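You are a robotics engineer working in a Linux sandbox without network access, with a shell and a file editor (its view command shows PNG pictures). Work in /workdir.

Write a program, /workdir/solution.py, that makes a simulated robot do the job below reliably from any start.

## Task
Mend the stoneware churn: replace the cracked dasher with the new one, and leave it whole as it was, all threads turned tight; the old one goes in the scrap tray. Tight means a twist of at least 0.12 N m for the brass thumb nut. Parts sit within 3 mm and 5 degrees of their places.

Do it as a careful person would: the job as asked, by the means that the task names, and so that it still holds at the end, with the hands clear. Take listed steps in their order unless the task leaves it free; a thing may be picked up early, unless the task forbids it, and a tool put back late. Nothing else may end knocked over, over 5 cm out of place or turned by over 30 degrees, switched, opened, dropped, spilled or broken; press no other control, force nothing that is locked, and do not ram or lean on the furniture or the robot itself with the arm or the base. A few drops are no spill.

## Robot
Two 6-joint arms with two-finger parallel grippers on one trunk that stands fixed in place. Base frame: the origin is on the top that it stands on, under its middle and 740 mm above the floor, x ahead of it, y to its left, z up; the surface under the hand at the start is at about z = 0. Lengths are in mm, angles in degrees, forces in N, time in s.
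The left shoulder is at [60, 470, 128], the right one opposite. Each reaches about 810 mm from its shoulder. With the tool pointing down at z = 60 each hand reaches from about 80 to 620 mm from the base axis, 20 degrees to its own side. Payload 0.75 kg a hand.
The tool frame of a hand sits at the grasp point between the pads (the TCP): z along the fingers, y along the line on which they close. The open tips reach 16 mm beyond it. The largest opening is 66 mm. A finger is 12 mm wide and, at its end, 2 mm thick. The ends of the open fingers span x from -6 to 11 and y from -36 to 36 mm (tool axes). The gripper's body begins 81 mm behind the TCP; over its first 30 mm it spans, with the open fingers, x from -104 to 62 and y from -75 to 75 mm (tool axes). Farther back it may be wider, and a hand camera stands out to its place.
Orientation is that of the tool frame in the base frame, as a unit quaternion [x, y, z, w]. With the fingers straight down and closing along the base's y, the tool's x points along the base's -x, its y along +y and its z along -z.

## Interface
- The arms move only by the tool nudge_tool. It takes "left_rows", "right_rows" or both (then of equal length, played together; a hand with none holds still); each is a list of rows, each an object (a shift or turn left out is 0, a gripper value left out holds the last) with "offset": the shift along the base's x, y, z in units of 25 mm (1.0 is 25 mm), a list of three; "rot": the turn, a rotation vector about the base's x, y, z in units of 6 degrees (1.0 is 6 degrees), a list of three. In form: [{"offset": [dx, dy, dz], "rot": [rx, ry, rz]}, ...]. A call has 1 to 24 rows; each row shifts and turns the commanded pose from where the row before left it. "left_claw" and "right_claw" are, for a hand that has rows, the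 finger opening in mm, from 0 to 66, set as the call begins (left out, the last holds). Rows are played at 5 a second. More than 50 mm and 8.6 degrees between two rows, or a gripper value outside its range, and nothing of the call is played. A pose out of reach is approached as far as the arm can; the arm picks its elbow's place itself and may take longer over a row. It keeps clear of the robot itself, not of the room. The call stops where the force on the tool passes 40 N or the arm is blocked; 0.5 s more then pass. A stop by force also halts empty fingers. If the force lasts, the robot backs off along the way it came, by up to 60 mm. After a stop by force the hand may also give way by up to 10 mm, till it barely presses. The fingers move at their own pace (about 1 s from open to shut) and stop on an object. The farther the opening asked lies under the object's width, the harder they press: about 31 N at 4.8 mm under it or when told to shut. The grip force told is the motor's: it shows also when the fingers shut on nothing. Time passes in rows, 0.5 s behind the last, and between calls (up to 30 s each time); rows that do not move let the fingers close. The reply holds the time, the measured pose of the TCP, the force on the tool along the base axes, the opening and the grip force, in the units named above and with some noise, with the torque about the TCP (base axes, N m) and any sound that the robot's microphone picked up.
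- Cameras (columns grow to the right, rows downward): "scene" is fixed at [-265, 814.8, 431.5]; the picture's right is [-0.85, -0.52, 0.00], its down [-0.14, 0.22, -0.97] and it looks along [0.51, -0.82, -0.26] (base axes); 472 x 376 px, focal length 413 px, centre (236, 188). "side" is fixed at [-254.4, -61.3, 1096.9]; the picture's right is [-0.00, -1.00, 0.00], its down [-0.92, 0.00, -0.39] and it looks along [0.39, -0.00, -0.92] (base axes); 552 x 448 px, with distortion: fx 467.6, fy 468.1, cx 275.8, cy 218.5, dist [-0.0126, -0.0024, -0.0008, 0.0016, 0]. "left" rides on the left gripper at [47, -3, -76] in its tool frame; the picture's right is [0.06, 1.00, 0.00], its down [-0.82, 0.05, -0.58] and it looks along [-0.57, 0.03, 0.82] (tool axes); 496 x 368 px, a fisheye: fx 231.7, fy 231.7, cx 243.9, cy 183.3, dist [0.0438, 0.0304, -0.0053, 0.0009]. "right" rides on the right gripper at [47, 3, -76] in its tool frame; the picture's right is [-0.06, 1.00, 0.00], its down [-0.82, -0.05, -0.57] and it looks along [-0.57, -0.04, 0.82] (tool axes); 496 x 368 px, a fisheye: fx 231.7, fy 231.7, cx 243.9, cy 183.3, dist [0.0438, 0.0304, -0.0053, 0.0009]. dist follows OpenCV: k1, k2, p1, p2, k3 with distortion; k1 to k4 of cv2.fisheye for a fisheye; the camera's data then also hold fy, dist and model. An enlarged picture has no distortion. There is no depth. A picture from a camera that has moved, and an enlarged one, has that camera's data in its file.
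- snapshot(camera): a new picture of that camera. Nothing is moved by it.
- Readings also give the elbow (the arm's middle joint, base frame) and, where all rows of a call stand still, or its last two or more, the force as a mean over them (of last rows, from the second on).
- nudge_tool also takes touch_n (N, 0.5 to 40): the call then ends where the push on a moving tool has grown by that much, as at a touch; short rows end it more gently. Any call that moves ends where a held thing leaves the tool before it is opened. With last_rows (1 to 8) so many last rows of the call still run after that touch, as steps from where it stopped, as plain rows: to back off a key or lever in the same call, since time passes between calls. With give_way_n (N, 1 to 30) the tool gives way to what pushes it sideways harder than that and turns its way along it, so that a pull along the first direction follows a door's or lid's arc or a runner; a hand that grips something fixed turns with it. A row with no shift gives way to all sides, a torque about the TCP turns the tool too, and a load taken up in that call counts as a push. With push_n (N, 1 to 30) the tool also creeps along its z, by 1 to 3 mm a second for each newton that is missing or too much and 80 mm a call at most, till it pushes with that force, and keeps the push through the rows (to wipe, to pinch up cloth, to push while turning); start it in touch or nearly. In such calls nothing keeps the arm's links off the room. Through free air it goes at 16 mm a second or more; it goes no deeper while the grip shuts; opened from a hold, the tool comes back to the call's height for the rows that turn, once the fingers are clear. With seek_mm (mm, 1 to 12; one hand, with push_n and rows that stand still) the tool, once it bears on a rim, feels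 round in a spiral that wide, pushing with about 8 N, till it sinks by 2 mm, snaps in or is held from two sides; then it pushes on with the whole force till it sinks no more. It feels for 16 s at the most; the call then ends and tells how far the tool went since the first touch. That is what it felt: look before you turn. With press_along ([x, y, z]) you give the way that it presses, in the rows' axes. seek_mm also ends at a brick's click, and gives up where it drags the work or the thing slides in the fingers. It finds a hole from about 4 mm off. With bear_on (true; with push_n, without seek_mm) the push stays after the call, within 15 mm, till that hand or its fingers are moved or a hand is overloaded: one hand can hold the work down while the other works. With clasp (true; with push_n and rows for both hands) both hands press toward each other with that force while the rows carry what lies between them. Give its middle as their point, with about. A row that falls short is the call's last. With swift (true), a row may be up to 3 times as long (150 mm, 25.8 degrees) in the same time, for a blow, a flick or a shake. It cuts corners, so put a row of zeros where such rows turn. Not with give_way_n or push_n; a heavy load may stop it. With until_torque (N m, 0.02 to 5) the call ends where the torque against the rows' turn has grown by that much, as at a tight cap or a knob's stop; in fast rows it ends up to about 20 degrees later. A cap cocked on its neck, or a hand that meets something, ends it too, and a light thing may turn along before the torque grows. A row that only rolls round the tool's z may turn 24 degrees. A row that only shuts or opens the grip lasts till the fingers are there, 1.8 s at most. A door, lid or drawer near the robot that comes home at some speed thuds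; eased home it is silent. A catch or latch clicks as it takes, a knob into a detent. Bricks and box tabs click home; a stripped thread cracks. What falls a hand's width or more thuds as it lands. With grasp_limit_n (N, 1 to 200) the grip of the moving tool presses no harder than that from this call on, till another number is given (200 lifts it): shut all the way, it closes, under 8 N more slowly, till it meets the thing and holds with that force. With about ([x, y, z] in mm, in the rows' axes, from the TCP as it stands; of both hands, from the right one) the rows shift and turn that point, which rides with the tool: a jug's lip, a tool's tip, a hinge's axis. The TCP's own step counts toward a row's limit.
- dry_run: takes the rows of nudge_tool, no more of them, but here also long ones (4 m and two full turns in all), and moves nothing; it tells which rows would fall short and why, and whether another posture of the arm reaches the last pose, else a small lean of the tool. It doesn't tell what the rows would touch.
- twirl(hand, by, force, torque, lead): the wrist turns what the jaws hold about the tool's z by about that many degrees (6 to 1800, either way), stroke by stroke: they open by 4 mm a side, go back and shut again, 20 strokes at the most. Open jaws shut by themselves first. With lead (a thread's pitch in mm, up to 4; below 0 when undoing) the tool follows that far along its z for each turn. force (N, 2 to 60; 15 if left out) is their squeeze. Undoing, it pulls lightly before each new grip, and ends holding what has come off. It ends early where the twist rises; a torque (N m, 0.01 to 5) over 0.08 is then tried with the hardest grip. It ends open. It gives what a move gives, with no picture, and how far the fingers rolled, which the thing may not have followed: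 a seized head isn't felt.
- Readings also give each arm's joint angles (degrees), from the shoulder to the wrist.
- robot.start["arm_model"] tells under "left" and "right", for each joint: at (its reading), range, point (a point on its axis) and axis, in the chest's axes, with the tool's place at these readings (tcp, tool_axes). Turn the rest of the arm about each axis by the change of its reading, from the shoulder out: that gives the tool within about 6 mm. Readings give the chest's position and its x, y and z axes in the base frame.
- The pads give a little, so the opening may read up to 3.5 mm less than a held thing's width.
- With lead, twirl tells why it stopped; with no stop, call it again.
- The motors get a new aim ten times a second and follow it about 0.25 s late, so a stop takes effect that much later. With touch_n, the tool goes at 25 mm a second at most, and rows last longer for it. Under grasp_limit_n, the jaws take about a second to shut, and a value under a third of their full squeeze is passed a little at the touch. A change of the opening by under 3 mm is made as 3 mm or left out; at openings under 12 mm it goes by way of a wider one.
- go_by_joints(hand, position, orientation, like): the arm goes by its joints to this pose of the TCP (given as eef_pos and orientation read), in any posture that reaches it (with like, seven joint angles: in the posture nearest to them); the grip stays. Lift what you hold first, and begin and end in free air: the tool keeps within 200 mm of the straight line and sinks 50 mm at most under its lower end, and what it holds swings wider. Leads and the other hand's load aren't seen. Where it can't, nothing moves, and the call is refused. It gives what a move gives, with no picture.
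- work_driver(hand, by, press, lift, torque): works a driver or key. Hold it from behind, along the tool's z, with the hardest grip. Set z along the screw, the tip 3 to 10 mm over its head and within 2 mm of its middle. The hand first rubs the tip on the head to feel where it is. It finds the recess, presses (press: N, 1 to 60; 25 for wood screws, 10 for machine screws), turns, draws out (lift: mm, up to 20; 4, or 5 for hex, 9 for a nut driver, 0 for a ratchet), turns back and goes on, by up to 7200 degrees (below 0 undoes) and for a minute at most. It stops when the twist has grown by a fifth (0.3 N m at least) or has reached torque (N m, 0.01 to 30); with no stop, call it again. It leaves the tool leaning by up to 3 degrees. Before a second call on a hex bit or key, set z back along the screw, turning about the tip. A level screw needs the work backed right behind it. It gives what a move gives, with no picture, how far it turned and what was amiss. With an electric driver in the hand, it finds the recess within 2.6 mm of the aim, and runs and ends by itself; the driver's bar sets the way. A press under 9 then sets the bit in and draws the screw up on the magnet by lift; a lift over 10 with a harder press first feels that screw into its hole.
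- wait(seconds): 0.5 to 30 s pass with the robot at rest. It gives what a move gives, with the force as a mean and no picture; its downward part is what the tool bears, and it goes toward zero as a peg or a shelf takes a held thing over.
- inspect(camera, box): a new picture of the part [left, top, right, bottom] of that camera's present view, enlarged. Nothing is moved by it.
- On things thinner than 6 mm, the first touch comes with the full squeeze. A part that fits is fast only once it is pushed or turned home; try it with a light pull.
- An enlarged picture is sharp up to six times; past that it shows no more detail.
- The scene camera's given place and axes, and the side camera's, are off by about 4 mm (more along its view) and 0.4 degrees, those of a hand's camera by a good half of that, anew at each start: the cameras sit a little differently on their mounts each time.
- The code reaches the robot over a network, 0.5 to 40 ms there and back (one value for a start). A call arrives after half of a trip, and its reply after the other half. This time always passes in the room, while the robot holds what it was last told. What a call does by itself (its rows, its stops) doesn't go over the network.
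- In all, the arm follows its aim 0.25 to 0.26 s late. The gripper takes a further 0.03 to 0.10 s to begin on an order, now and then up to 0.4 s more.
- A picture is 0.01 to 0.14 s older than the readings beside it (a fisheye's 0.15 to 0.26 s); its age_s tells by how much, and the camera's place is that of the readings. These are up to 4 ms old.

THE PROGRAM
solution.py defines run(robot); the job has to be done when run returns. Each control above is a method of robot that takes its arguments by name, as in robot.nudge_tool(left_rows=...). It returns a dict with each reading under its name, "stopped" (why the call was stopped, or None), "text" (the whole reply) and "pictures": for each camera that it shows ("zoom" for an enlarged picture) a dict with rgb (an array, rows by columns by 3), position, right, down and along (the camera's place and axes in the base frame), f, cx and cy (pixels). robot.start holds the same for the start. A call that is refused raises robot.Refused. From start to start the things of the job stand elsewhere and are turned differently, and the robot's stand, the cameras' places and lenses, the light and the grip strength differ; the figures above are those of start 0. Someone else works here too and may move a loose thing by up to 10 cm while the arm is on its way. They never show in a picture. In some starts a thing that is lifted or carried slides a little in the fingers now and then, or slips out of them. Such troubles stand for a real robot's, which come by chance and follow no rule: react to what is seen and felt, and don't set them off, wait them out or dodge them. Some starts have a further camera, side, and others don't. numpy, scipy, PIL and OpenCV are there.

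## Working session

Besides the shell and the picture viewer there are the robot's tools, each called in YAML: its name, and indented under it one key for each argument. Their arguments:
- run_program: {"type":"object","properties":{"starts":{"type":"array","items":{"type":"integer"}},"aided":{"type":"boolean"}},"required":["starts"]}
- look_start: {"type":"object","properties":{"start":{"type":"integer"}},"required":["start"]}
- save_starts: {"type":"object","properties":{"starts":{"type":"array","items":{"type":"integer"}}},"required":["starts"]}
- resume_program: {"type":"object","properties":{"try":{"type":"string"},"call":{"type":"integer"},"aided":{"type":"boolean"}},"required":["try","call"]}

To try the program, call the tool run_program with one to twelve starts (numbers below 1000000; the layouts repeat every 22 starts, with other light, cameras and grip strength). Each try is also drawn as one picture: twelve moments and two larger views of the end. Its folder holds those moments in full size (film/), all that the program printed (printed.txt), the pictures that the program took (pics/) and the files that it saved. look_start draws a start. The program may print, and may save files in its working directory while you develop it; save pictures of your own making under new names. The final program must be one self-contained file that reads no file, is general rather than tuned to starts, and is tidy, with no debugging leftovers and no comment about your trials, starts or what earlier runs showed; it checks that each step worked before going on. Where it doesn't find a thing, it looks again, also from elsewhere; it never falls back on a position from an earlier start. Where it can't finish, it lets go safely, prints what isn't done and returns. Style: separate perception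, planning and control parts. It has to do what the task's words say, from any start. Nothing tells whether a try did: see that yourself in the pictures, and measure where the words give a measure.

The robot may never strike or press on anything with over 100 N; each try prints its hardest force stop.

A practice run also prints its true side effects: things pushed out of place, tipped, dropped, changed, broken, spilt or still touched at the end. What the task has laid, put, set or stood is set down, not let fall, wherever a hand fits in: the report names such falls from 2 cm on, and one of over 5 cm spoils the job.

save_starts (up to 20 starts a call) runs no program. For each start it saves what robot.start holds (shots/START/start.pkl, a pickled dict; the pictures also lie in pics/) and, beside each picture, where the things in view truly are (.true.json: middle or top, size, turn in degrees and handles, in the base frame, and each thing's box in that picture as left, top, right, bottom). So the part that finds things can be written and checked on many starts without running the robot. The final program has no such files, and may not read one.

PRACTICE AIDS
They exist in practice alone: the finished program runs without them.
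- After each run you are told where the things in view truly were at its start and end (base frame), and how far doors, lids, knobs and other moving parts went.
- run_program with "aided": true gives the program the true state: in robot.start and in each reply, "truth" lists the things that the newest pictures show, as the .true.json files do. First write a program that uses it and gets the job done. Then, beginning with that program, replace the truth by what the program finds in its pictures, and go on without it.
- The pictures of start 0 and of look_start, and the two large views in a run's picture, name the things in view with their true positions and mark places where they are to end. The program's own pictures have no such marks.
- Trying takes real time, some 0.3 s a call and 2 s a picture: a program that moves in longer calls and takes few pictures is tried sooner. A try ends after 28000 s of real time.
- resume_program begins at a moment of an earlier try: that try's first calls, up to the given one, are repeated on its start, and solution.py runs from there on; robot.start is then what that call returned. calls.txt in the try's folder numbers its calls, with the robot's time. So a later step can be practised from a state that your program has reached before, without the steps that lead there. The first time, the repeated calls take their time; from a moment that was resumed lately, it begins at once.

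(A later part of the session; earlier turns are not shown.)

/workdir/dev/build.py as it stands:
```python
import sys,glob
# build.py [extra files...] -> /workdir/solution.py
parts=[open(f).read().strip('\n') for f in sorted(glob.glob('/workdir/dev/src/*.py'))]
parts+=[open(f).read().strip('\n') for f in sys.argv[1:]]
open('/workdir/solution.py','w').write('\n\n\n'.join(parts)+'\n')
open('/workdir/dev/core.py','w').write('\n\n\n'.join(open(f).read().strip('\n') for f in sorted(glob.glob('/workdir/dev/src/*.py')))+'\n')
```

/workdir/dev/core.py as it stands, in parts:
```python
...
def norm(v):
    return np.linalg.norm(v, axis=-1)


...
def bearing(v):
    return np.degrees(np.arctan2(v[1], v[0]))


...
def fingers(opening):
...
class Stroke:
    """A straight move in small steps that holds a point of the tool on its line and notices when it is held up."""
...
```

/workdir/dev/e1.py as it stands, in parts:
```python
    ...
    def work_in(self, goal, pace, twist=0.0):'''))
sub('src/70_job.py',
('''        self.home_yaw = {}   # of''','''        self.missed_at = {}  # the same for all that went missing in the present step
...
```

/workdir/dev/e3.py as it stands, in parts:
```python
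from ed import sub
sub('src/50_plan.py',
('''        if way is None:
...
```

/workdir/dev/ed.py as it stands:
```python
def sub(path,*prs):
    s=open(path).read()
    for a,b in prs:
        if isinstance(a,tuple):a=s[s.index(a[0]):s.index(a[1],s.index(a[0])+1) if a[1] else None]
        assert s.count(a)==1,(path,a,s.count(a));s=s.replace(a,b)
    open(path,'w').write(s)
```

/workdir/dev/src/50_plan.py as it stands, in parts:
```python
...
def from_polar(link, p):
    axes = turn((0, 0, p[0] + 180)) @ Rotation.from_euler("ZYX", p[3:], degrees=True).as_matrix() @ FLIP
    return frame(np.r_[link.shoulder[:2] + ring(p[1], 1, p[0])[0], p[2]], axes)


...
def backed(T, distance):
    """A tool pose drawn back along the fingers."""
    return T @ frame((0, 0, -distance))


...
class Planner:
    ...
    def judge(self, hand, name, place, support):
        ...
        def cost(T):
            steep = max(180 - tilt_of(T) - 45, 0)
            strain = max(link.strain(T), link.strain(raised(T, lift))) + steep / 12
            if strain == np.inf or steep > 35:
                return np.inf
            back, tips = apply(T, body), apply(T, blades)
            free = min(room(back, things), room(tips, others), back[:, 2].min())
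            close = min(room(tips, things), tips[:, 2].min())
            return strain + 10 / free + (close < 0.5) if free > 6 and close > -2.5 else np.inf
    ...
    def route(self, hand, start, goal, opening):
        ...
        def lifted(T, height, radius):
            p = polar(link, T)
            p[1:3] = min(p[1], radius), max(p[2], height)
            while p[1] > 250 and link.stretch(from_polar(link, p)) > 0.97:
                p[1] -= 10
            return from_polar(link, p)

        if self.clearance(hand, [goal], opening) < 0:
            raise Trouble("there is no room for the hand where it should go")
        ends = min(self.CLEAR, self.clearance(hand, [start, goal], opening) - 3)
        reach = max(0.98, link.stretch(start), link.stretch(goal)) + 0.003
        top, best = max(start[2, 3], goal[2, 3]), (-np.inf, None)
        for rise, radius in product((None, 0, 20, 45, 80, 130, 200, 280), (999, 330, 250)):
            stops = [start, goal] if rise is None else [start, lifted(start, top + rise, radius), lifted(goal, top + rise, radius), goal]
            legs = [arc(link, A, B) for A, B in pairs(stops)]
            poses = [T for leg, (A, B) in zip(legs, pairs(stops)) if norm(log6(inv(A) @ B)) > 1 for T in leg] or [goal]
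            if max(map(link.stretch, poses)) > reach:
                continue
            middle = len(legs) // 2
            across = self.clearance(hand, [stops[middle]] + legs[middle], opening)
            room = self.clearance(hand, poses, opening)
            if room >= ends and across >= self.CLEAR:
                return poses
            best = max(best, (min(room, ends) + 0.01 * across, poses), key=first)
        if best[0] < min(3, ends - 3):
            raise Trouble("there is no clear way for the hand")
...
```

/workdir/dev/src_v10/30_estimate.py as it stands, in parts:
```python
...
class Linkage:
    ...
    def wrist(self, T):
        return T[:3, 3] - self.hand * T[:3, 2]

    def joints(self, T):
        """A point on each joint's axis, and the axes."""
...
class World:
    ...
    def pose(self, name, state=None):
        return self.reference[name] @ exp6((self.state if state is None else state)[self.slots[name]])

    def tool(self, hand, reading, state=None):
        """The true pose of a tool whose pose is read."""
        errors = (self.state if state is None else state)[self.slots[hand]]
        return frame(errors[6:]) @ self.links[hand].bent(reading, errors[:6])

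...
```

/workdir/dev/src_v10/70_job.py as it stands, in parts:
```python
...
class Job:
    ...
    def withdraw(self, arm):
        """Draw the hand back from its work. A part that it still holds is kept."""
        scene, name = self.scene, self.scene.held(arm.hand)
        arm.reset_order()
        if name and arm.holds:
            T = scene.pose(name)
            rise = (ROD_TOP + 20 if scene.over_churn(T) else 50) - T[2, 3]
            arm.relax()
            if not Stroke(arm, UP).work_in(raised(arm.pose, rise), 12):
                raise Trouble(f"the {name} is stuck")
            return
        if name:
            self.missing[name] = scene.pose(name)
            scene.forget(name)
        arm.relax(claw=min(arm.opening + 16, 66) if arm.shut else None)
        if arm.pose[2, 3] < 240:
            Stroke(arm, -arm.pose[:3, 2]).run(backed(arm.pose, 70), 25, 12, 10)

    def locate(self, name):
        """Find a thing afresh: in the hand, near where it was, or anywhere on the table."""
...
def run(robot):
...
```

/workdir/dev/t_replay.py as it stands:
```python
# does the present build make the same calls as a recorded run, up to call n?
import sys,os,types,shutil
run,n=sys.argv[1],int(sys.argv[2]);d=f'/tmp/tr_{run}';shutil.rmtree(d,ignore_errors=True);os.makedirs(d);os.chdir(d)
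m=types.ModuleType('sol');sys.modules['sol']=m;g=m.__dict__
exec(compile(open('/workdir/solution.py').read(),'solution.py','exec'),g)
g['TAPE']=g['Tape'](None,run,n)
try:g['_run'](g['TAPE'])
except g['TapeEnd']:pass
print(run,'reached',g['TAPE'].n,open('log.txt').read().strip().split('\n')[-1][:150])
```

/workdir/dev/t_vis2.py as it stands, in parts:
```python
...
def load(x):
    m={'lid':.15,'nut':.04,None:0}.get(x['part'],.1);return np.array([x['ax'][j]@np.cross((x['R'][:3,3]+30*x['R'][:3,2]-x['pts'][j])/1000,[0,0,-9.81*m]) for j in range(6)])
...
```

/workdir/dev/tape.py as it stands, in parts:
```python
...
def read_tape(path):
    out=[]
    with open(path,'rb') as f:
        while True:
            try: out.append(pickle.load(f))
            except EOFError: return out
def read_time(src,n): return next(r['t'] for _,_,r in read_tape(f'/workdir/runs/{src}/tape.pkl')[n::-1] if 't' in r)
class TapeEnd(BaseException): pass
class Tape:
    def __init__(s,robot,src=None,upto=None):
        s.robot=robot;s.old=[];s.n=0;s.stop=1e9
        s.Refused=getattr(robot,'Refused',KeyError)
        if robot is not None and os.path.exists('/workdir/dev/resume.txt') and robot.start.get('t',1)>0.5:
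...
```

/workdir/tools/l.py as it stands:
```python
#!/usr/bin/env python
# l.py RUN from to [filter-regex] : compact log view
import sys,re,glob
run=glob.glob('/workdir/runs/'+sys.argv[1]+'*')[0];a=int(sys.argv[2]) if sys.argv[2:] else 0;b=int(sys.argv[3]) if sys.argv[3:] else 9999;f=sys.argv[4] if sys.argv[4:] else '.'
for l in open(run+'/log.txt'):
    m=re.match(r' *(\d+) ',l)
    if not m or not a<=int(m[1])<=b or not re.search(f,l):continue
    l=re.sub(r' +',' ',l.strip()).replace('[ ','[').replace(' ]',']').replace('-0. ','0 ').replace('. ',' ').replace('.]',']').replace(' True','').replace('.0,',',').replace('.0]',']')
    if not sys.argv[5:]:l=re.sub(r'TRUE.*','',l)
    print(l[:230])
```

```bash
cd /workdir/dev; cat src/60_control.py; sed -n 1,70p src/30_estimate.py; cat mc4.py
```

```text
# ============================================================================
# Control: one arm
# ============================================================================

def rounded(T):
    """The robot keeps its orders to a tenth of a millimetre."""
    return frame(T[:3, 3].round(1), T[:3, :3])


class Arm:
    """One arm, moved in true poses. Its joints are soft and stick, so the orders have to lead the readings."""
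    MOST_LEAD = np.array([np.inf, np.inf, np.inf, 0.9, 0.9, np.inf])   # so that the wrist gives way sideways

    def __init__(self, robot, scene, planner, hand):
        self.robot, self.scene, self.planner, self.hand = robot, scene, planner, hand
        self.world, self.link = scene.world, scene.world.links[hand]
        self.note(robot.start)
        self.order, self.order_known, self.shut = self.reading, False, False
        self.width = 0.0   # of what the fingers were last shut on
        self.lens = View(robot.start["pictures"][hand])
        fit = self.lens.fit(fingers(self.opening), inv(self.lens.pose) @ self.reading, covariance([3] * 3, [0.25] * 3))
        self.world.enter_arm(hand, inv(fit.pose))

    def note(self, reply):
        self.reply, self.opening = reply, reply[self.hand + "_opening"]
        self.force, self.torque = reply[self.hand + "_force"], reply[self.hand + "_wrist_torque"]
        axes = Rotation.from_quat(reply[self.hand + "_orientation"]).as_matrix()
        self.reading = self.scene.readings[self.hand] = frame(reply[self.hand + "_eef_pos"], axes)

    @property
    def pose(self):
        return self.world.tool(self.hand, self.reading)

    @property
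    def at_ease(self):
        """The order that leaves every joint where it is, in the middle of its slack."""
        return self.link.bent(self.reading, self.link.slack(self.reading)[0])

    def play(self, orders, claw=None, **options):
        """Go through some orders, one for each row. Tells whether they ran to their end."""
        if claw is not None:
            options[self.hand + "_claw"], self.shut = float(claw), claw == 0
        for start in range(0, len(orders), 24):
            path = [rounded(T) for T in [self.order] + orders[start:start + 24]]
            rows = [{"offset": ((B[:3, 3] - A[:3, 3]) / 25).tolist(), "rot": (turn_of(B[:3, :3] @ A[:3, :3].T) / 6).tolist()}
                    for A, B in pairs(path)]
            self.note(self.robot.nudge_tool(**{self.hand + "_rows": rows}, **options))
            if self.reply["stopped"] or "out of reach" in self.reply["text"]:
                self.order, self.order_known = self.reading, False
                return False
            self.order = path[-1]
        return True

    def reset_order(self):
        """Rows only shift the order; at the start and after a stop it has to be set outright."""
        if self.order_known:
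            return
        order = rounded(self.at_ease)
        try:
            self.note(self.robot.go_by_joints(
                hand=self.hand, position=order[:3, 3].tolist(), like=list(self.reply[self.hand + "_joint angles"]),
                orientation=Rotation.from_matrix(order[:3, :3]).as_quat().tolist()))
        except self.robot.Refused:
            return
        self.order, self.order_known = order, True

    @property
    def holds(self):
        return self.shut and -4.5 < self.opening - self.width < 3

    def relax(self, claw=None):
        """Stay in place without pressing on anything, while the fingers go to an opening."""
        orders = line(self.order, self.at_ease)
        self.play(orders + orders[-1:] * (claw is not None), claw)

    def grip(self, hold, light=False):
        orders, self.width = line(self.order, self.at_ease), hold.width
        self.play(orders + orders[-1:] * 4, 0, grasp_limit_n=12 if light else 200)

    def pause(self):
        self.play([self.order])

    def roll(self, angle, rise=0.0, step=22.0, before=0, after=0, **options):
        """Turn the last joint alone, between some still rows; seen from above, a positive angle is anticlockwise."""
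        shares = [0] * before + list(np.linspace(0, 1, int(abs(angle) / step) + 2)[1:]) + [1] * after
        return self.play([raised(self.order, rise * share) @ upright(yaw=-angle * share) for share in shares], **options)

    def follow(self, poses, free=False, before=0, after=0, **options):
        """Go through some poses. Unless the way is free, the lead that the orders have built up is kept."""
        link, orders = self.link, [self.order]
        lead = wrap(link.angles(self.order) - link.angles(self.reading))
        for A, B in pairs([self.reading] + [self.world.reading_at(self.hand, T) for T in poses]):
            change, (middle, width) = wrap(link.angles(B) - link.angles(A)), link.slack(B)
            way = np.sign(change) * (np.abs(change) > 0.2 * width)
            most = width if free else self.MOST_LEAD
            spare = np.clip(lead - middle, -most, most)
            lead = middle + spare + way * np.maximum(0.7 * width - way * spare, 0)
            orders += line(orders[-1], link.bent(B, lead), 48, 8.4)
        return self.play(orders[:1] * before + orders[1:] + orders[-1:] * after, **options)

    def move(self, goal, **options):
        return self.follow(line(self.pose, goal), **options)

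    def travel(self, goal, claw=None):
        """Go to a pose by a clear route. Only an empty hand changes its opening."""
        claw = None if self.scene.held(self.hand) else claw
        self.reset_order()
        poses = self.planner.route(self.hand, self.pose, goal, max(self.opening, claw or 0))
        if not self.follow(poses, free=True, after=2, claw=claw):
            raise Trouble("the hand was stopped on its way")

    def sight(self, name=None):
        """A new picture; with a name, an enlarged one of that thing."""
        sight = Sight(self.hand, self.reading, self.opening, self.lens)
        points = self.scene.showing(sight, name)[0] if name else []
        if len(points):
            pixels = self.lens.pixels(points)
            low, high = np.clip([pixels.min(0) - 16, pixels.max(0) + 16], 0, self.lens.size)
            if (high - low).max() < 240:
                reply = self.robot.inspect(camera=self.hand, box=np.r_[low, high].tolist())
                return sight._replace(view=View(reply["pictures"]["zoom"]))
        return sight._replace(view=View(self.robot.snapshot(camera=self.hand)["pictures"][self.hand]))


class Stroke:
    """A straight move in small steps that holds a point of the tool on its line and notices when it is held up."""

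    def __init__(self, arm, way, point=(0, 0, 0)):
        self.arm, self.way, self.point = arm, way, point
        self.lag = 0.0   # how far the orders have run ahead of the tool
        self.shift = np.zeros(3)   # of the line, as found by touch
        self.friction = 9.0 if way[2] > 0 else 5.5   # the most force against the way that is read in free air

    @property
    def place(self):
        return apply(self.arm.pose, self.point)

    @property
    def push(self):
        return -self.way @ self.arm.force - self.friction

    def sideways(self, vector):
        return vector - (vector @ self.way) * self.way

    def gap(self, goal):
        return (apply(goal, self.point) - self.place) @ self.way

    def miss(self, goal):
        return self.sideways(apply(goal, self.point) + self.shift - self.place)

    def step(self, goal, length, lean=0.7):
        """Small corrections are left to the wrist, up to some lean, since the large joints stick."""
        start, shift = self.place, limited(self.miss(goal), 6)
        lever = start - self.arm.link.wrist(self.arm.pose)
        axes = turn(np.degrees(np.cross(lever, shift) / (lever @ lever))) @ self.arm.pose[:3, :3]
        axes = turn(limited(self.sideways(turn_of(axes @ goal[:3, :3].T)), lean)) @ goal[:3, :3]
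        if not self.arm.move(frame(start + shift + length * self.way, axes) @ frame(-np.array(self.point))):
            raise Trouble("the hand was stopped")
        went = (self.place - start) @ self.way
        self.lag = max(0.0, self.lag + length - went) * (length > 0)
        if went > max(2.0, 0.9 * length):
            self.lag, self.friction = 0.0, self.friction + np.clip(self.push, 0, 1)

    def line_up(self, goal, tolerance, depth=np.inf, lean=0.7):
        """Correct what is amiss sideways and, if it is more than some depth, along the way."""
        for _ in range(4):
            if abs(self.gap(goal)) > depth:
                self.step(goal, self.gap(goal), lean)
            elif norm(self.miss(goal)) > tolerance:
                self.step(goal, 0, lean)

    def run(self, goal, pace, press=4.5, tolerance=1.5, lag=20.0):
        """Go on to a goal, slowing down near it. Tells whether it was reached before the tool pressed on something."""
        while self.gap(goal) > tolerance:
            if self.push > press + 4 * (self.lag < 1) or self.lag > lag:
                return False
            self.step(goal, min(max(0.6 * self.gap(goal), min(self.gap(goal) - 0.5, 5), 2), pace))
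        return True

    def touch_down(self, goal):
        """Go on slowly, a little past a goal, till the held part rests on something."""
        self.run(frame(5 * self.way) @ goal, 3, 3, lag=self.lag + 5.5)

    def feel_round(self, goal, twist):
        """Slide to and fro across the line, touching down lightly. Tells whether the tool then sank on.

        By turns, it sweeps widely round the place where it caught, and narrowly round the line itself.
        """
        self.arm.relax()
        level, caught, easing = self.gap(goal), self.shift - self.miss(goal), True
        for k in range(60):
            spread = 1 + k / 70
            middle, radius = (np.zeros(3), 0.9) if k // 10 % 2 else (caught, 2.4)
            self.shift = middle + (*ring(radius * spread, 1, 155 * k)[0], 0)
            self.step(goal @ upright(yaw=twist * spread * np.sin(2 * k)), -1.0 if easing else 0.9, lean=2)
            if self.gap(goal) < level - 1.3:
                self.lag, self.shift = 0.0, (middle + self.shift - self.miss(goal)) / 2
                return True
            easing = self.gap(goal) < level + 0.25 if easing else self.lag > 2.2
        return False

    def settle(self, goal, twist):
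        """Touch down at a goal, feeling round if the held part comes to rest short of it."""
        for _ in range(3):
            self.touch_down(goal)
            if self.gap(goal) < 2 or not self.feel_round(goal, twist):
                return

    def work_in(self, goal, pace, twist=0.0):
        """Go on to a goal, feeling round where the held part catches."""
        for _ in range(8):
            if self.run(goal, pace, lag=pace + 0.8):
                return True
            if not self.feel_round(goal, twist):
                break
        return False
# ============================================================================
# Perception: where the hands and the things truly are
# ============================================================================

class Linkage:
    """The joints of one arm, found in closed form from the pose of its tool."""

    def __init__(self, start, hand):
        model = start["arm_model"][hand]
        chest = frame(start["chest position"], np.array(start["chest axes"], float).T)
        points = apply(chest, list(model["point"]) + [model["tcp"]])
        self.shoulder = points[1]
        self.upper, self.fore, self.hand = norm(np.diff(points[1::2], axis=0))

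    def wrist(self, T):
        return T[:3, 3] - self.hand * T[:3, 2]

    def joints(self, T):
        """A point on each joint's axis, and the axes."""
        wrist = self.wrist(T)
        span = wrist - self.shoulder
        length = min(norm(span), self.upper + self.fore - 1)
        across = unit(np.cross(UP, span))
        along = (length ** 2 + self.upper ** 2 - self.fore ** 2) / (2 * length)
        elbow = self.shoulder + along * unit(span) + np.sqrt(self.upper ** 2 - along ** 2) * np.cross(unit(span), across)
        fore = unit(wrist - elbow)
        return ([self.shoulder, self.shoulder, elbow, wrist, wrist, wrist],
                [UP, across, across, fore, unit(np.cross(fore, T[:3, 2])), T[:3, 2]])

    def angles(self, T):
        """The angles of the joints, each from some zero."""
        points, (_, across, _, fore, hinge, along) = self.joints(T)
        upper = points[2] - points[1]
        turns = (((0, 1, 0), across, UP), (UP, upper, across), (upper, fore, across),
                 (across, hinge, fore), (fore, along, hinge), (hinge, T[:3, 1], along))
        return np.degrees([np.arctan2(np.cross(a, b) @ axis, np.dot(a, b)) for a, b, axis in turns])

    def slack(self, T):
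        """The middle and half the width of the range by which an order may lead each joint without moving it."""
        out = norm((self.wrist(T) - self.shoulder)[:2])
        return np.array([[0, (185 - out) / 220, -0.25, 0, 0, 0], [0.25, 0.2 + out / 420, 0.45, 0.3, 0.4, 0]])

    def stretch(self, T):
        """The share of the arm's length that a pose needs. The sag takes up some of it."""
        return norm(self.wrist(T) - self.shoulder + 18 * UP) / (self.upper + self.fore)

    def strain(self, T):
        """How awkward a pose is for the arm; infinite if it is out of range."""
        span, stretch = self.wrist(T) - self.shoulder, self.stretch(T)
        if stretch > 0.985 or norm(span) < 190 or norm(span[:2]) < 125:
            return np.inf
        _, (_, across, _, fore, hinge, along) = self.joints(T)
        pitch, twist, roll = np.degrees(np.arccos(np.clip([fore @ along, across @ hinge, hinge @ T[:3, 1]], -1, 1)))
        if not 24 < pitch < 120 or twist > 75 or roll > 163:
            return np.inf
        return max(stretch - 0.9, 0) * 12 + twist / 60 + (roll / 180) ** 2

    def bent(self, T, offsets):
        """Where the tool is if the joints are off their readings by these angles."""
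        result = np.eye(4)
        for point, axis, offset in zip(*self.joints(T), offsets):
            axes = turn(axis * offset)
            result = result @ frame(point - axes @ point, axes)
        return result @ T


class World:
    """A Kalman filter over the errors of both arms and the poses of the things that stand about.

    Each arm has six joint offsets, a shift of its readings, and the pose of its camera on the tool.
from st import *
import core,collections,time
from core import backed,raised,line,Trouble
np.set_printoptions(precision=0,suppress=True,linewidth=200)
F=pickle.load(open('/tmp/falls.pkl','rb'))
LO=np.array([-175,-93,-9,-175,8,-172]);HI=np.array([175,80,165,175,124,172])
def bad(link,poses):
    for T in poses:
        a=link.angles(T)
        if link.stretch(T)>.995:return 'stretch'
        if (a<LO).any() or (a>HI).any():return 'j%d=%.0f'%(np.argmax((a<LO)|(a>HI)),a[np.argmax((a<LO)|(a>HI))])
def legs(sc,name):
    pl=core.Planner(sc);out=[];at={}
    def go(hand,goal,tag,op,direct=False):
        start=at.get(hand,pl.overlook(hand,goal));sc.readings[hand]=sc.world.reading_at(hand,start)
        try:b=bad(pl.links[hand],line(start,goal) if direct else pl.route(hand,start,goal,op))
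        except Trouble as e:b=str(e)
        if b:out.append(tag+':'+b)
        at[hand]=goal;sc.readings[hand]=sc.world.reading_at(hand,goal)
    op=KINDS[name].opening
    try:
      for leg in range(4):
        hand,g,(place,sup)=pl.next_leg(name,None);off=inv(g)@sc.pose(name)
        go(hand,backed(g,70),'approach',66);go(hand,g,'in',op,True);sc.ride(name,hand,off);go(hand,raised(g,65),'lift',20,True)
        T=pl.placings(hand,name,off,place,sup)[0][1]
        go(hand,raised(T,50),'carry',20);go(hand,T,'down',20,True)
        sc.lie(name,T@off,3) if sup else sc.stand(name,upright(*(T@off)[:2,3],0,0),3)
        go(hand,backed(T,60),'back',op,True)
        if not sup:
            go(hand,pl.overlook(hand,T),'away',66);at[hand]=backed(T,60)
            G=pl.grasps(hand,name,sc.pose(name),None,0)
            if G:go(hand,backed(G[0][1],70),'next',op)
            break
      else:out.append('endless')
    except Trouble as e:out.append(str(e))
    return leg,out
a,b=map(int,sys.argv[1:3]);n_=0;t0=time.time()
for i,(run,n,p,T) in enumerate(F):
    if tilt_of(T)<10 or i%b!=a:continue
    sc=after(run,n);sc.lie(p,T,3);pl=core.Planner(sc)
    if not any(pl.grasps(h,p,T,core.ANYTHING,lean) for lean in pl.LEANS for h in HANDS):continue
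    leg,out=legs(sc,p);n_+=1
    if out:print(i,p,leg,out,flush=True)
print(n_,'cases %.0fs'%(time.time()-t0))
```

```bash
cd /workdir/dev; cat > /tmp/e.py <<'EOF'
from ed import sub
sub('src/30_estimate.py',
('''    """The joints of one arm, found in closed form from the pose of its tool."""
''','''    """The joints of one arm, found in closed form from the pose of its tool."""
    MOST_PITCH = 122.0   # of the wrist, just short of its stop
'''),
('''    def strain(self, T):
        """How awkward a pose is for the arm; infinite if it is out of range."""
        span, stretch = self.wrist(T) - self.shoulder, self.stretch(T)
        if stretch > 0.985 or norm(span) < 190 or norm(span[:2]) < 125:
''','''    def pitch(self, T):
        """The angle between the forearm and the fingers."""
        return np.degrees(np.arccos(np.clip(self.joints(T)[1][3] @ T[:3, 2], -1, 1)))

    def strain(self, T):
        """How awkward a pose is for the arm; infinite if it is out of range."""
        span, stretch = self.wrist(T) - self.shoulder, self.stretch(T)
        if stretch > 0.985 or norm(span) < 190 or norm(span[:2]) < 125 or abs(bearing(span)) > 155:
'''))
sub('src/50_plan.py',
('''            if strain == np.inf or steep > 35:
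''','''            if strain == np.inf or steep > 35 or link.pitch(backed(T, 70)) > link.MOST_PITCH:
'''),
('''            while p[1] > 250 and link.stretch(from_polar(link, p)) > 0.97:
                p[1] -= 10
            return from_polar(link, p)
''','''            while True:
                T = from_polar(link, p)
                if norm(p[4:]) > 10 and link.pitch(T) > link.MOST_PITCH - 4:
                    p[4:] *= 0.9
                elif p[1] > 250 and link.stretch(T) > 0.97:
                    p[1] -= 10
                else:
                    return T
'''),
('''        reach = max(0.98, link.stretch(start), link.stretch(goal)) + 0.003
''','''        reach = max(0.98, link.stretch(start), link.stretch(goal)) + 0.003
        pitch = max(link.MOST_PITCH, link.pitch(start), link.pitch(goal)) + 1
'''),
('''            if max(map(link.stretch, poses)) > reach:
''','''            if max(map(link.stretch, poses)) > reach or max(map(link.pitch, poses)) > pitch:
'''))
sub('src/70_job.py',
('''        if arm.pose[2, 3] < 240:
            Stroke(arm, -arm.pose[:3, 2]).run(backed(arm.pose, 70), 25, 12, 10)
''','''        if arm.pose[2, 3] < 240:
            way = max(way for way in (0, 35, 70) if not way or arm.link.pitch(backed(arm.pose, way)) < arm.link.MOST_PITCH)
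            Stroke(arm, -arm.pose[:3, 2]).run(backed(arm.pose, way), 25, 12, 10)
'''))
EOF
cp /tmp/e.py e6.py; python e6.py; python build.py dbg.py tape.py; python - <<'EOF'
import pickle,glob
s=pickle.load(open(glob.glob('/workdir/shots/*/start.pkl')[0],'rb'))
print(s['arm_model']['left']['range'])
EOF
export OMP_NUM_THREADS=1 OPENBLAS_NUM_THREADS=1; ls -la /tmp/falls.pkl
(timeout 560 python mc4.py 0 2 > /tmp/mc4_0.txt 2>&1 &) ; timeout 560 python mc4.py 1 2 > /tmp/mc4_1.txt 2>&1; sleep 5; cat /tmp/mc4_0.txt /tmp/mc4_1.txt
```

```text
[[-175.0, 175.0], [-104.0, 70.0], [0.0, 0.0], [2.0, 178.0], [-175.0, 175.0], [-105.0, 126.0], [-175.0, 175.0]]
-rw-r--r-- 1 agent agent 84375 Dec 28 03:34 /tmp/falls.pkl
18 new dasher 0 ['away:there is no clear way for the hand']
218 new dasher 0 ['approach:j5=-173', 'carry:j5=173']
476 crank 0 ['approach:stretch', 'in:stretch']
70 cases 476s
25 old dasher 0 ['approach:there is no room for the hand where it should go']
87 crank 0 ['carry:there is no clear way for the hand']
239 new dasher 0 ['approach:there is no room for the hand where it should go']
291 new dasher 0 ['carry:there is no clear way for the hand']
77 cases 518s
```

```bash
cd /workdir/dev; export OMP_NUM_THREADS=1 OPENBLAS_NUM_THREADS=1; timeout 500 python t_replay.py 080_start102 212 2>&1 | tail -8
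```

```text
Setback: the hand was stopped on its way.
080_start102 reached 213  212    > take_hold right old dasher <[  90.4 -171.9   37.2]|-94 t10.0>
```

resume_program:
  try: "080_start102"
  call: 212

```text
start 102: the program ran to its end; ended at 866 s after 418 calls; force stops 0; side effects: none; picture: runs/082_start102/film.png
truly, at the start (base frame, mm): stoneware churn middle [216.0, 124.0, 77.0], turned -147.0 degrees; new dasher middle [38.0, -234.0, 56.0], turned -42.0 degrees; wooden churn lid middle [216.0, 124.0, 114.0], turned -147.0 degrees; red churn crank middle [194.0, 109.0, 149.0], turned -147.0 degrees; brass thumb nut middle [216.0, 124.0, 148.0], turned -147.0 degrees; crock scrap top [236.0, -184.0, 4.0], turned -120.0 degrees; scrap tray middle [236.0, -184.0, 18.0], turned -120.0 degrees; leaflet middle [506.0, 88.0, 133.0], turned -90.0 degrees
truly, at the end (base frame, mm): stoneware churn middle [216.0, 124.0, 77.0], turned -147.0 degrees; new dasher middle [217.0, 123.0, 86.0], turned 34.0 degrees; wooden churn lid middle [217.0, 123.0, 114.0], turned -145.0 degrees; red churn crank middle [195.0, 109.0, 149.0], turned -148.0 degrees; brass thumb nut middle [216.0, 124.0, 148.0], turned -46.0 degrees; cracked dasher middle [238.0, -183.0, 60.0], turned -75.0 degrees; crock scrap top [236.0, -184.0, 4.0], turned -120.0 degrees; scrap tray middle [236.0, -184.0, 18.0], turned -120.0 degrees
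Setback: the hand was stopped on its way.
Setback: the old dasher doesn't show where it was.
Setback: the fingers don't hold the old dasher.
The churn is mended.
```

View /workdir/runs/082_start102/film.png

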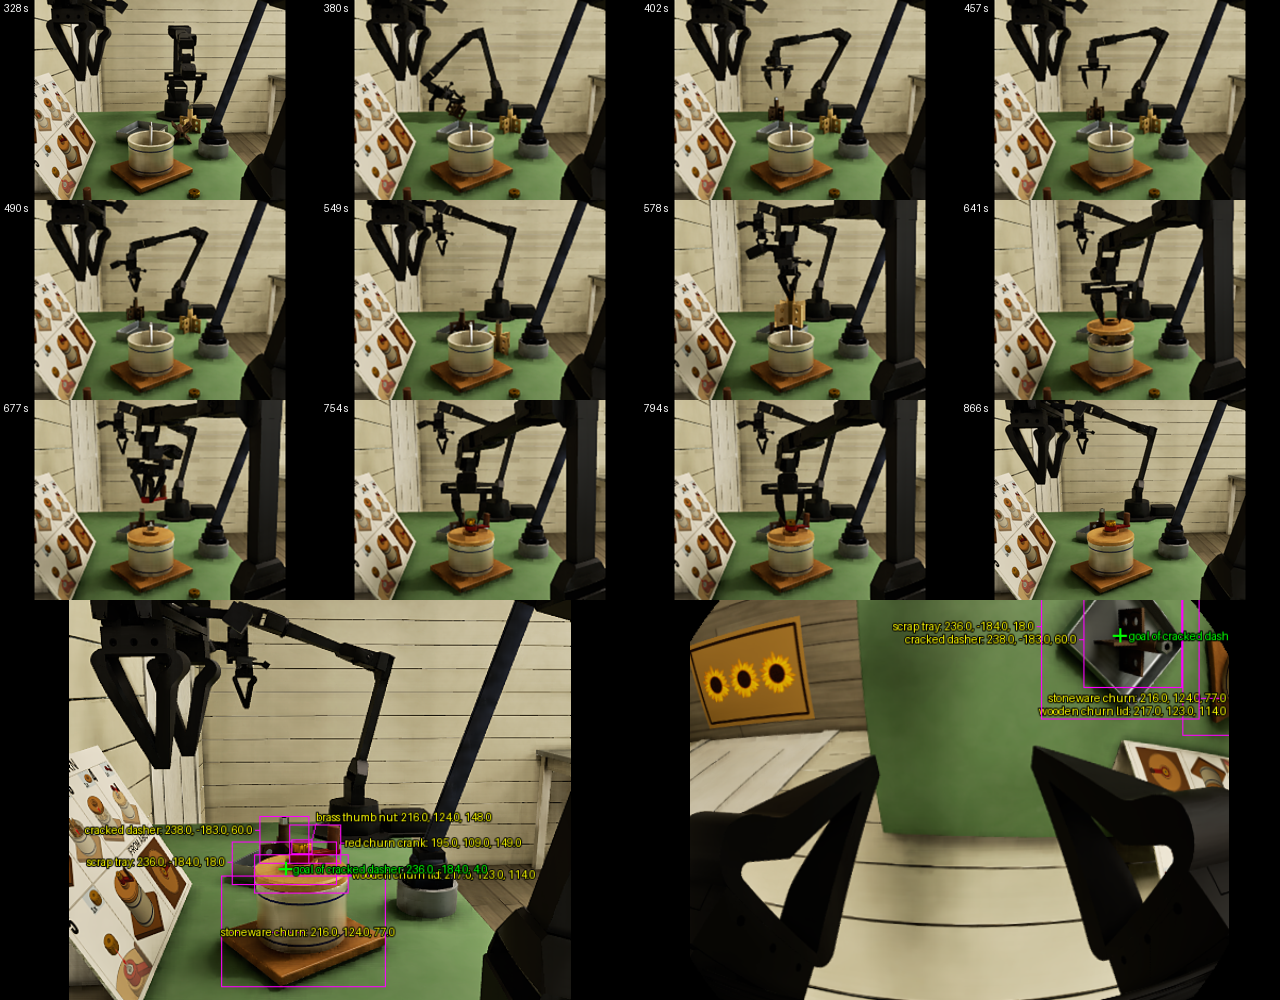

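```bash
cd /workdir; python tools/l.py 082_start102 205 300 '>|Setback|!' | cut -c1-170 | head -120
```

```text
205 > make_out old dasher <[85 -110 -24.7]|0 t0.0>
205 > over right [85 -110 169.1] 80
205 < over <[85 -110 169.1]|-14 t0.0>
205 > face right old dasher <[85 -110 169.1]|-14 t0.0> 66
206  r travel <[83.7 -109.9 169.1]|-14 t0.2> F [0 2 5] Tz -0.02 op 65.3
207 # observe churn m 1.00 s 0.33 <[220.8 123.6 0]|-147 t0.0> d [0 0 0 0 0 0]
207 > over right [85 -110 169.1] -80
207 < over <[85 -110 169.1]|-174 t0.0>
207 > face right old dasher <[85 -110 169.1]|-174 t0.0> 66
209  r travel <[84.7 -110.1 165.9]|-174 t0.1> F [0 2 3] Tz 0.00 op 65.3
210 # observe churn m 1.00 s 0.18 <[220.9 123.7 0]|-147 t0.0> d [-0.1 0 0 0 0 0.1]
210 > over right [85 -110 169.1] 0
210 < over <[85 -110 169.1]|-94 t0.0>
210 > face right old dasher <[85 -110 169.1]|-94 t0.0> 66
211  r travel <[84.6 -111.6 165.9]|-94 t0.5> F [0 -4 -1] Tz -0.06 op 65.3
212 # observe churn m 0.98 s 0.63 <[220.8 123.7 0]|-147 t0.0> d [0.1 -0.1 0 0 0 0]
212 # observe old dasher m 0.88 s 1.00 <[96.2 -88 36.2]|-5 t89.4> d [0.3 -0.1 0 0.2 -0.4 0.2]
212 # observe old dasher m 0.89 s 1.00 <[96.2 -88.2 36.5]|-5 t89.5> d [-0.1 0.2 0.2 0 0.1 -0.2]
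212 # observe old dasher m 0.65 s 0.89 <[96.2 -88.1 36.5]|-4 t89.5> d [0 0 -0.1 0 0.1 0.1]
212 # find_fallen old dasher m 0.83 s 0.88 <[96.2 -88.1 36.5]|-4 t89.5> d [11.2 21.9 61.1 86 32.2 -38.4]
212 > bring old dasher tray
212 > take_hold right old dasher <[90.4 -171.9 37.2]|-94 t10.0>
213  r travel <[102.6 -174.4 102.9]|-94 t10.0> F [-2 -9 -1] Tz 0.08 op 41.6
214 # observe old dasher m 0.59 s 0.79 <[96.5 -88.2 36.6]|-4 t89.7> d [0.1 0.3 0 0.1 0.2 0.1]
215  r s25.0 <[97.9 -171.6 77.6]|-94 t10.0> [2 2 5] gap 41.2 [-0.1 -0.8] lag 0.0 push -0
216  r s24.7 <[93.2 -173.2 52.3]|-94 t10.0> [1 2 5] gap 15.5 [0.2 1] lag 0.0 push -1
217  r pause <[92.9 -173.2 51.8]|-94 t10.0> F [1 1 4] Tz 0.07 op 41.6
218 # observe old dasher m 0.37 s 0.71 <[96.8 -88.3 36.7]|-4 t89.8> d [0.2 0.3 0.1 0 0.1 0.2]
219  r s8.9 <[92 -172.2 41.5]|-94 t9.9> [1 2 4] gap 4.5 [-0.2 0.1] lag 0.0 push -1
220  r s4.0 <[90.7 -171.8 37.3]|-94 t9.8> [2 2 6] gap 0.2 [0.4 -0.3] lag 0.0 push 0
221  r grip <[90.3 -172.3 37.1]|-94 t9.9> F [-1 -4 1] Tz -0.05 op 17.8
221 > lift right old dasher
222  r s4.0 <[90.7 -174.1 37.5]|-94 t9.8> [0 0 -6] gap 44.6 [-0.4 1.8] lag 3.6 push -3
223  r s4.0 <[90.4 -173.2 41.1]|-94 t9.9> [-1 -2 -8] gap 41.0 [-0.1 0.9] lag 0.0 push -1
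224  r s4.0 <[90.1 -172.9 45.3]|-93 t10.0> [-1 -2 -8] gap 36.9 [0.2 0.7] lag 0.0 push -1
225  r s22.0 <[90.7 -172.2 66.9]|-93 t9.8> [0 -1 -7] gap 35.2 [-0.4 -0.1] lag 0.0 push -2
226  r s21.1 <[90.7 -173.1 87.9]|-93 t9.7> [0 -2 -7] gap 14.3 [-0.4 0.8] lag 0.0 push -2
227  r pause <[90.7 -173.2 88.5]|-93 t9.7> F [0 -1 -8] Tz -0.06 op 17.8
228 # measure old dasher m 0.83 s 0.38 <[95.6 -88.8 89.1]|-3 t89.6> d [-1.4 0 -0.3 0.2 0.6 -0.2] off <[-84.5 -0.1 -0.8]|-90 t89.6>
228 > set_down right old dasher <[280 -430 0]|0 t0.0> None
230  r travel <[238.5 -434 142.8]|-175 t60.5> F [2 1 2] Tz 0.00 op 17.8
231 # measure old dasher m 0.91 s 0.38 <[280.4 -430.3 70]|-116 t29.4> d [0.2 0 0.4 -0.4 -0.4 0.4] off <[-84.1 -0.3 -0.7]|-90 t89.9>
232  r s25.0 <[237.6 -432.9 117.5]|-175 t60.5> [2 0 4] gap 24.6 [-0.3 -0.6] lag 0.0 push -2
233  r s14.8 <[237.8 -434.5 102.1]|-175 t60.3> [3 1 3] gap 9.3 [-0.5 1] lag 0.0 push -2
234  r s5.6 <[237.3 -433.8 95.8]|-175 t60.2> [4 0 2] gap 3.0 [0 0.2] lag 0.0 push -3
235  r s3.0 <[237 -434 94.9]|-175 t60.3> [6 0 12] gap 7.1 [0.3 0.4] lag 2.1 push 7
235 > let_go right old dasher
236  r relax <[237 -434.3 94.8]|-174 t60.3> F [0 -1 3] Tz -0.02 op 17.8
237  r let_go <[288 -430.7 123.2]|-174 t60.3> F [-10 -1 -1] Tz -0.06 op 41.6
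238 # observe old dasher False m 0.34 s 0.84 <[279.2 -430.6 0]|-116 t0.0> d [0 0 0 0 0 0]
238 # find old dasher False m 0.70 s 0.88 <[279.2 -430.6 0]|-116 t0.0> d [0 0 0 0 0 0]
238 ! set_down Trouble("the old dasher doesn't show where it was")
238 ! bring Trouble("the old dasher doesn't show where it was")
238 > recover old dasher
238 > withdraw right
239  r relax <[288.4 -430.7 123.3]|-174 t60.1> F [0 0 -1] Tz -0.03 op 41.6
240  r s21.0 <[304.6 -429 133]|-174 t60.1> [-11 -1 -2] gap 16.0 [0.2 -0.3] lag 0.0 push 0
241  r s9.6 <[313.7 -429.2 137.7]|-174 t60.1> [-12 -1 1] gap 5.8 [-0.2 0.7] lag 0.0 push 0
241 > locate old dasher
241 > hunt old dasher <[279.2 -430.6 0]|-116 t0.0>
241 > look_at <[279.2 -430.6 0]|-116 t0.0>
242  r travel <[273.5 -521.2 308.6]|167 t3.7> F [1 1 -4] Tz -0.01 op 65.7
244  r travel <[242.8 -346.9 309.8]|-146 t3.3> F [0 0 -6] Tz 0.00 op 65.7
245 > make_out old dasher <[255 -430 -24.7]|0 t0.0>
245 > over right [255 -430 169.1] 80
245 < over <[255 -430 169.1]|-88 t0.0>
245 > face right old dasher <[255 -430 169.1]|-88 t0.0> 66
246  r travel <[255.1 -430.1 169.4]|-89 t0.2> F [7 2 4] Tz -0.04 op 65.7
247 # observe churn m 0.94 s 0.92 <[220.4 123.4 0.1]|-147 t0.0> d [0.3 0 0 0 0 0.3]
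247 > over right [255 -430 169.1] -80
247 < over <[255 -430 169.1]|112 t0.0>
247 > face right old dasher <[255 -430 169.1]|112 t0.0> 66
249  r travel <[255.5 -430 168]|112 t0.2> F [7 0 4] Tz 0.05 op 65.7
250 # observe churn False m 0.00 s 0.00 <[220.4 123.4 0.1]|-147 t0.0> d [0 0 0 0 0 0]
250 > over right [255 -430 169.1] 0
250 < over <[255 -430 169.1]|-168 t0.0>
250 > face right old dasher <[255 -430 169.1]|-168 t0.0> 66
251  r travel <[254.2 -430.2 167.7]|-168 t0.2> F [6 2 2] Tz 0.02 op 65.7
252 # observe churn False m 0.00 s 0.00 <[220.4 123.4 0.1]|-147 t0.0> d [0 0 0 0 0 0]
252 # observe old dasher m 0.73 s 1.00 <[265.5 -434.7 -0.3]|42 t0.4> d [0.2 -0.5 0.3 -0.2 -0.2 0.3]
252 # observe old dasher m 0.71 s 1.00 <[265.3 -434.5 -0.4]|42 t0.3> d [0 0.3 -0.1 0.1 0 -0.1]
252 # observe old dasher m 0.87 s 1.00 <[265.1 -434.5 -0.3]|42 t0.3> d [-0.1 0.1 0 0 0.1 -0.1]
252 # find_fallen old dasher m 0.87 s 1.00 <[265.1 -434.5 0]|42 t0.0> d [10.1 -4.5 24.7 0 0 41.7]
252 > bring old dasher tray
252 > take_hold right old dasher <[267.1 -434.1 86]|-170 t0.0>
253  r travel <[268 -434 155.8]|-170 t0.1> F [0 1 6] Tz -0.04 op 41.6
254 # observe old dasher m 0.87 s 1.00 <[264.8 -434.2 -0]|42 t0.0> d [-0.1 0.4 0 0 0 -0]
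255  r s25.0 <[267.1 -434.4 130.5]|-170 t0.3> [1 1 6] gap 44.5 [-0.3 0.5] lag 0.0 push 0
256  r s25.0 <[267.3 -433.8 106]|-170 t0.3> [2 0 5] gap 20.0 [-0.5 -0] lag 0.0 push -1
257  r pause <[266.4 -433.9 104.5]|-170 t0.5> F [2 -1 5] Tz 0.05 op 41.6
258 # observe old dasher m 0.87 s 0.92 <[264.6 -434.1 0]|42 t0.0> d [-0.1 0.2 0 0 0 0.1]
259  r s11.1 <[267.1 -432.9 93.5]|-170 t0.5> [1 1 6] gap 7.5 [-0.6 -0.8] lag 0.0 push 0
260  r s5.0 <[267 -434.7 88.4]|-170 t0.5> [2 0 6] gap 2.4 [-0.4 1] lag 0.0 push -0
261  r s2.0 <[266.2 -433.5 85.7]|-170 t1.0> [1 1 6] gap -0.3 [0.4 -0.2] lag 0.0 push -1
262  r grip <[266.2 -433.3 85.2]|-170 t1.1> F [2 -1 1] Tz 0.03 op 20.5
262 > lift right old dasher
263  r s4.0 <[264.5 -433.4 86.7]|-170 t1.8> [-2 1 -7] gap 43.5 [1.7 0.1] lag 2.5 push -2
264  r s4.0 <[265.3 -433.7 89.8]|-170 t1.4> [-1 0 -9] gap 40.4 [0.8 0.4] lag 3.4 push -0
265  r s4.0 <[266.5 -433.1 93.9]|-170 t1.4> [0 -1 -9] gap 36.3 [-0.3 -0.2] lag 0.0 push -0
266  r s22.0 <[265 -433 114.9]|-170 t1.5> [0 -1 -8] gap 35.3 [1.1 -0.3] lag 0.0 push -1
267  r s21.2 <[266.2 -434.2 136]|-170 t1.0> [0 -1 -7] gap 14.2 [0 1] lag 0.0 push -2
268  r pause <[266.2 -434.5 137]|-170 t1.0> F [-1 0 -2] Tz 0.01 op 0.0 stopped in row 1 (right hand): the held thing left the tool; the commanded pose is now the measured
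268 ! lift Trouble("the fingers don't hold the old dasher")
268 ! bring Trouble("the fingers don't hold the old dasher")
268 > recover old dasher
268 > withdraw right
270  r relax <[266.2 -434.7 136.9]|-170 t1.0> F [1 1 2] Tz 0.00 op 15.8
271  r s25.0 <[265 -434.8 158.5]|-170 t1.8> [0 0 -8] gap 48.4 [1.6 0.1] lag 3.4 push -1
272  r s25.0 <[267.1 -434.4 183.4]|-170 t1.5> [0 0 -8] gap 23.4 [-0.1 -0.2] lag 0.0 push -1
273  r s14.1 <[267.5 -434.5 197.4]|-170 t1.5> [0 1 -7] gap 9.4 [-0.2 -0.1] lag 0.0 push -2
273 > locate old dasher
273 > hunt old dasher <[264.7 -436 51.8]|42 t0.4>
273 > look_at <[264.7 -436 51.8]|42 t0.4>
274  r travel <[273.1 -523 308.4]|166 t5.8> F [-5 2 -7] Tz 0.03 op 65.3
276  r travel <[243.8 -349.4 308.8]|-147 t5.9> F [-2 -2 -4] Tz 0.02 op 65.3
277 > make_out old dasher <[270 -435 -24.7]|0 t0.0>
277 > over right [270 -435 169.1] 80
277 < over <[270 -435 169.1]|-91 t0.0>
277 > face right old dasher <[270 -435 169.1]|-91 t0.0> 66
278  r travel <[270.4 -435.1 168.2]|-91 t0.3> F [1 1 6] Tz -0.03 op 65.3
```

```bash
cd /workdir/dev; rm -f resume.txt; cp -r src src_v11; python build.py; cp ../solution.py plain_v11.py; python -m py_compile ../solution.py; grep -n -i -E 'truth|open\(|pickle|debug|tape|start [0-9]|trial' ../solution.py; wc ../solution.py; python -m pyflakes ../solution.py 2>/dev/null
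```

```text
  2294  13583 112727 ../solution.py
```

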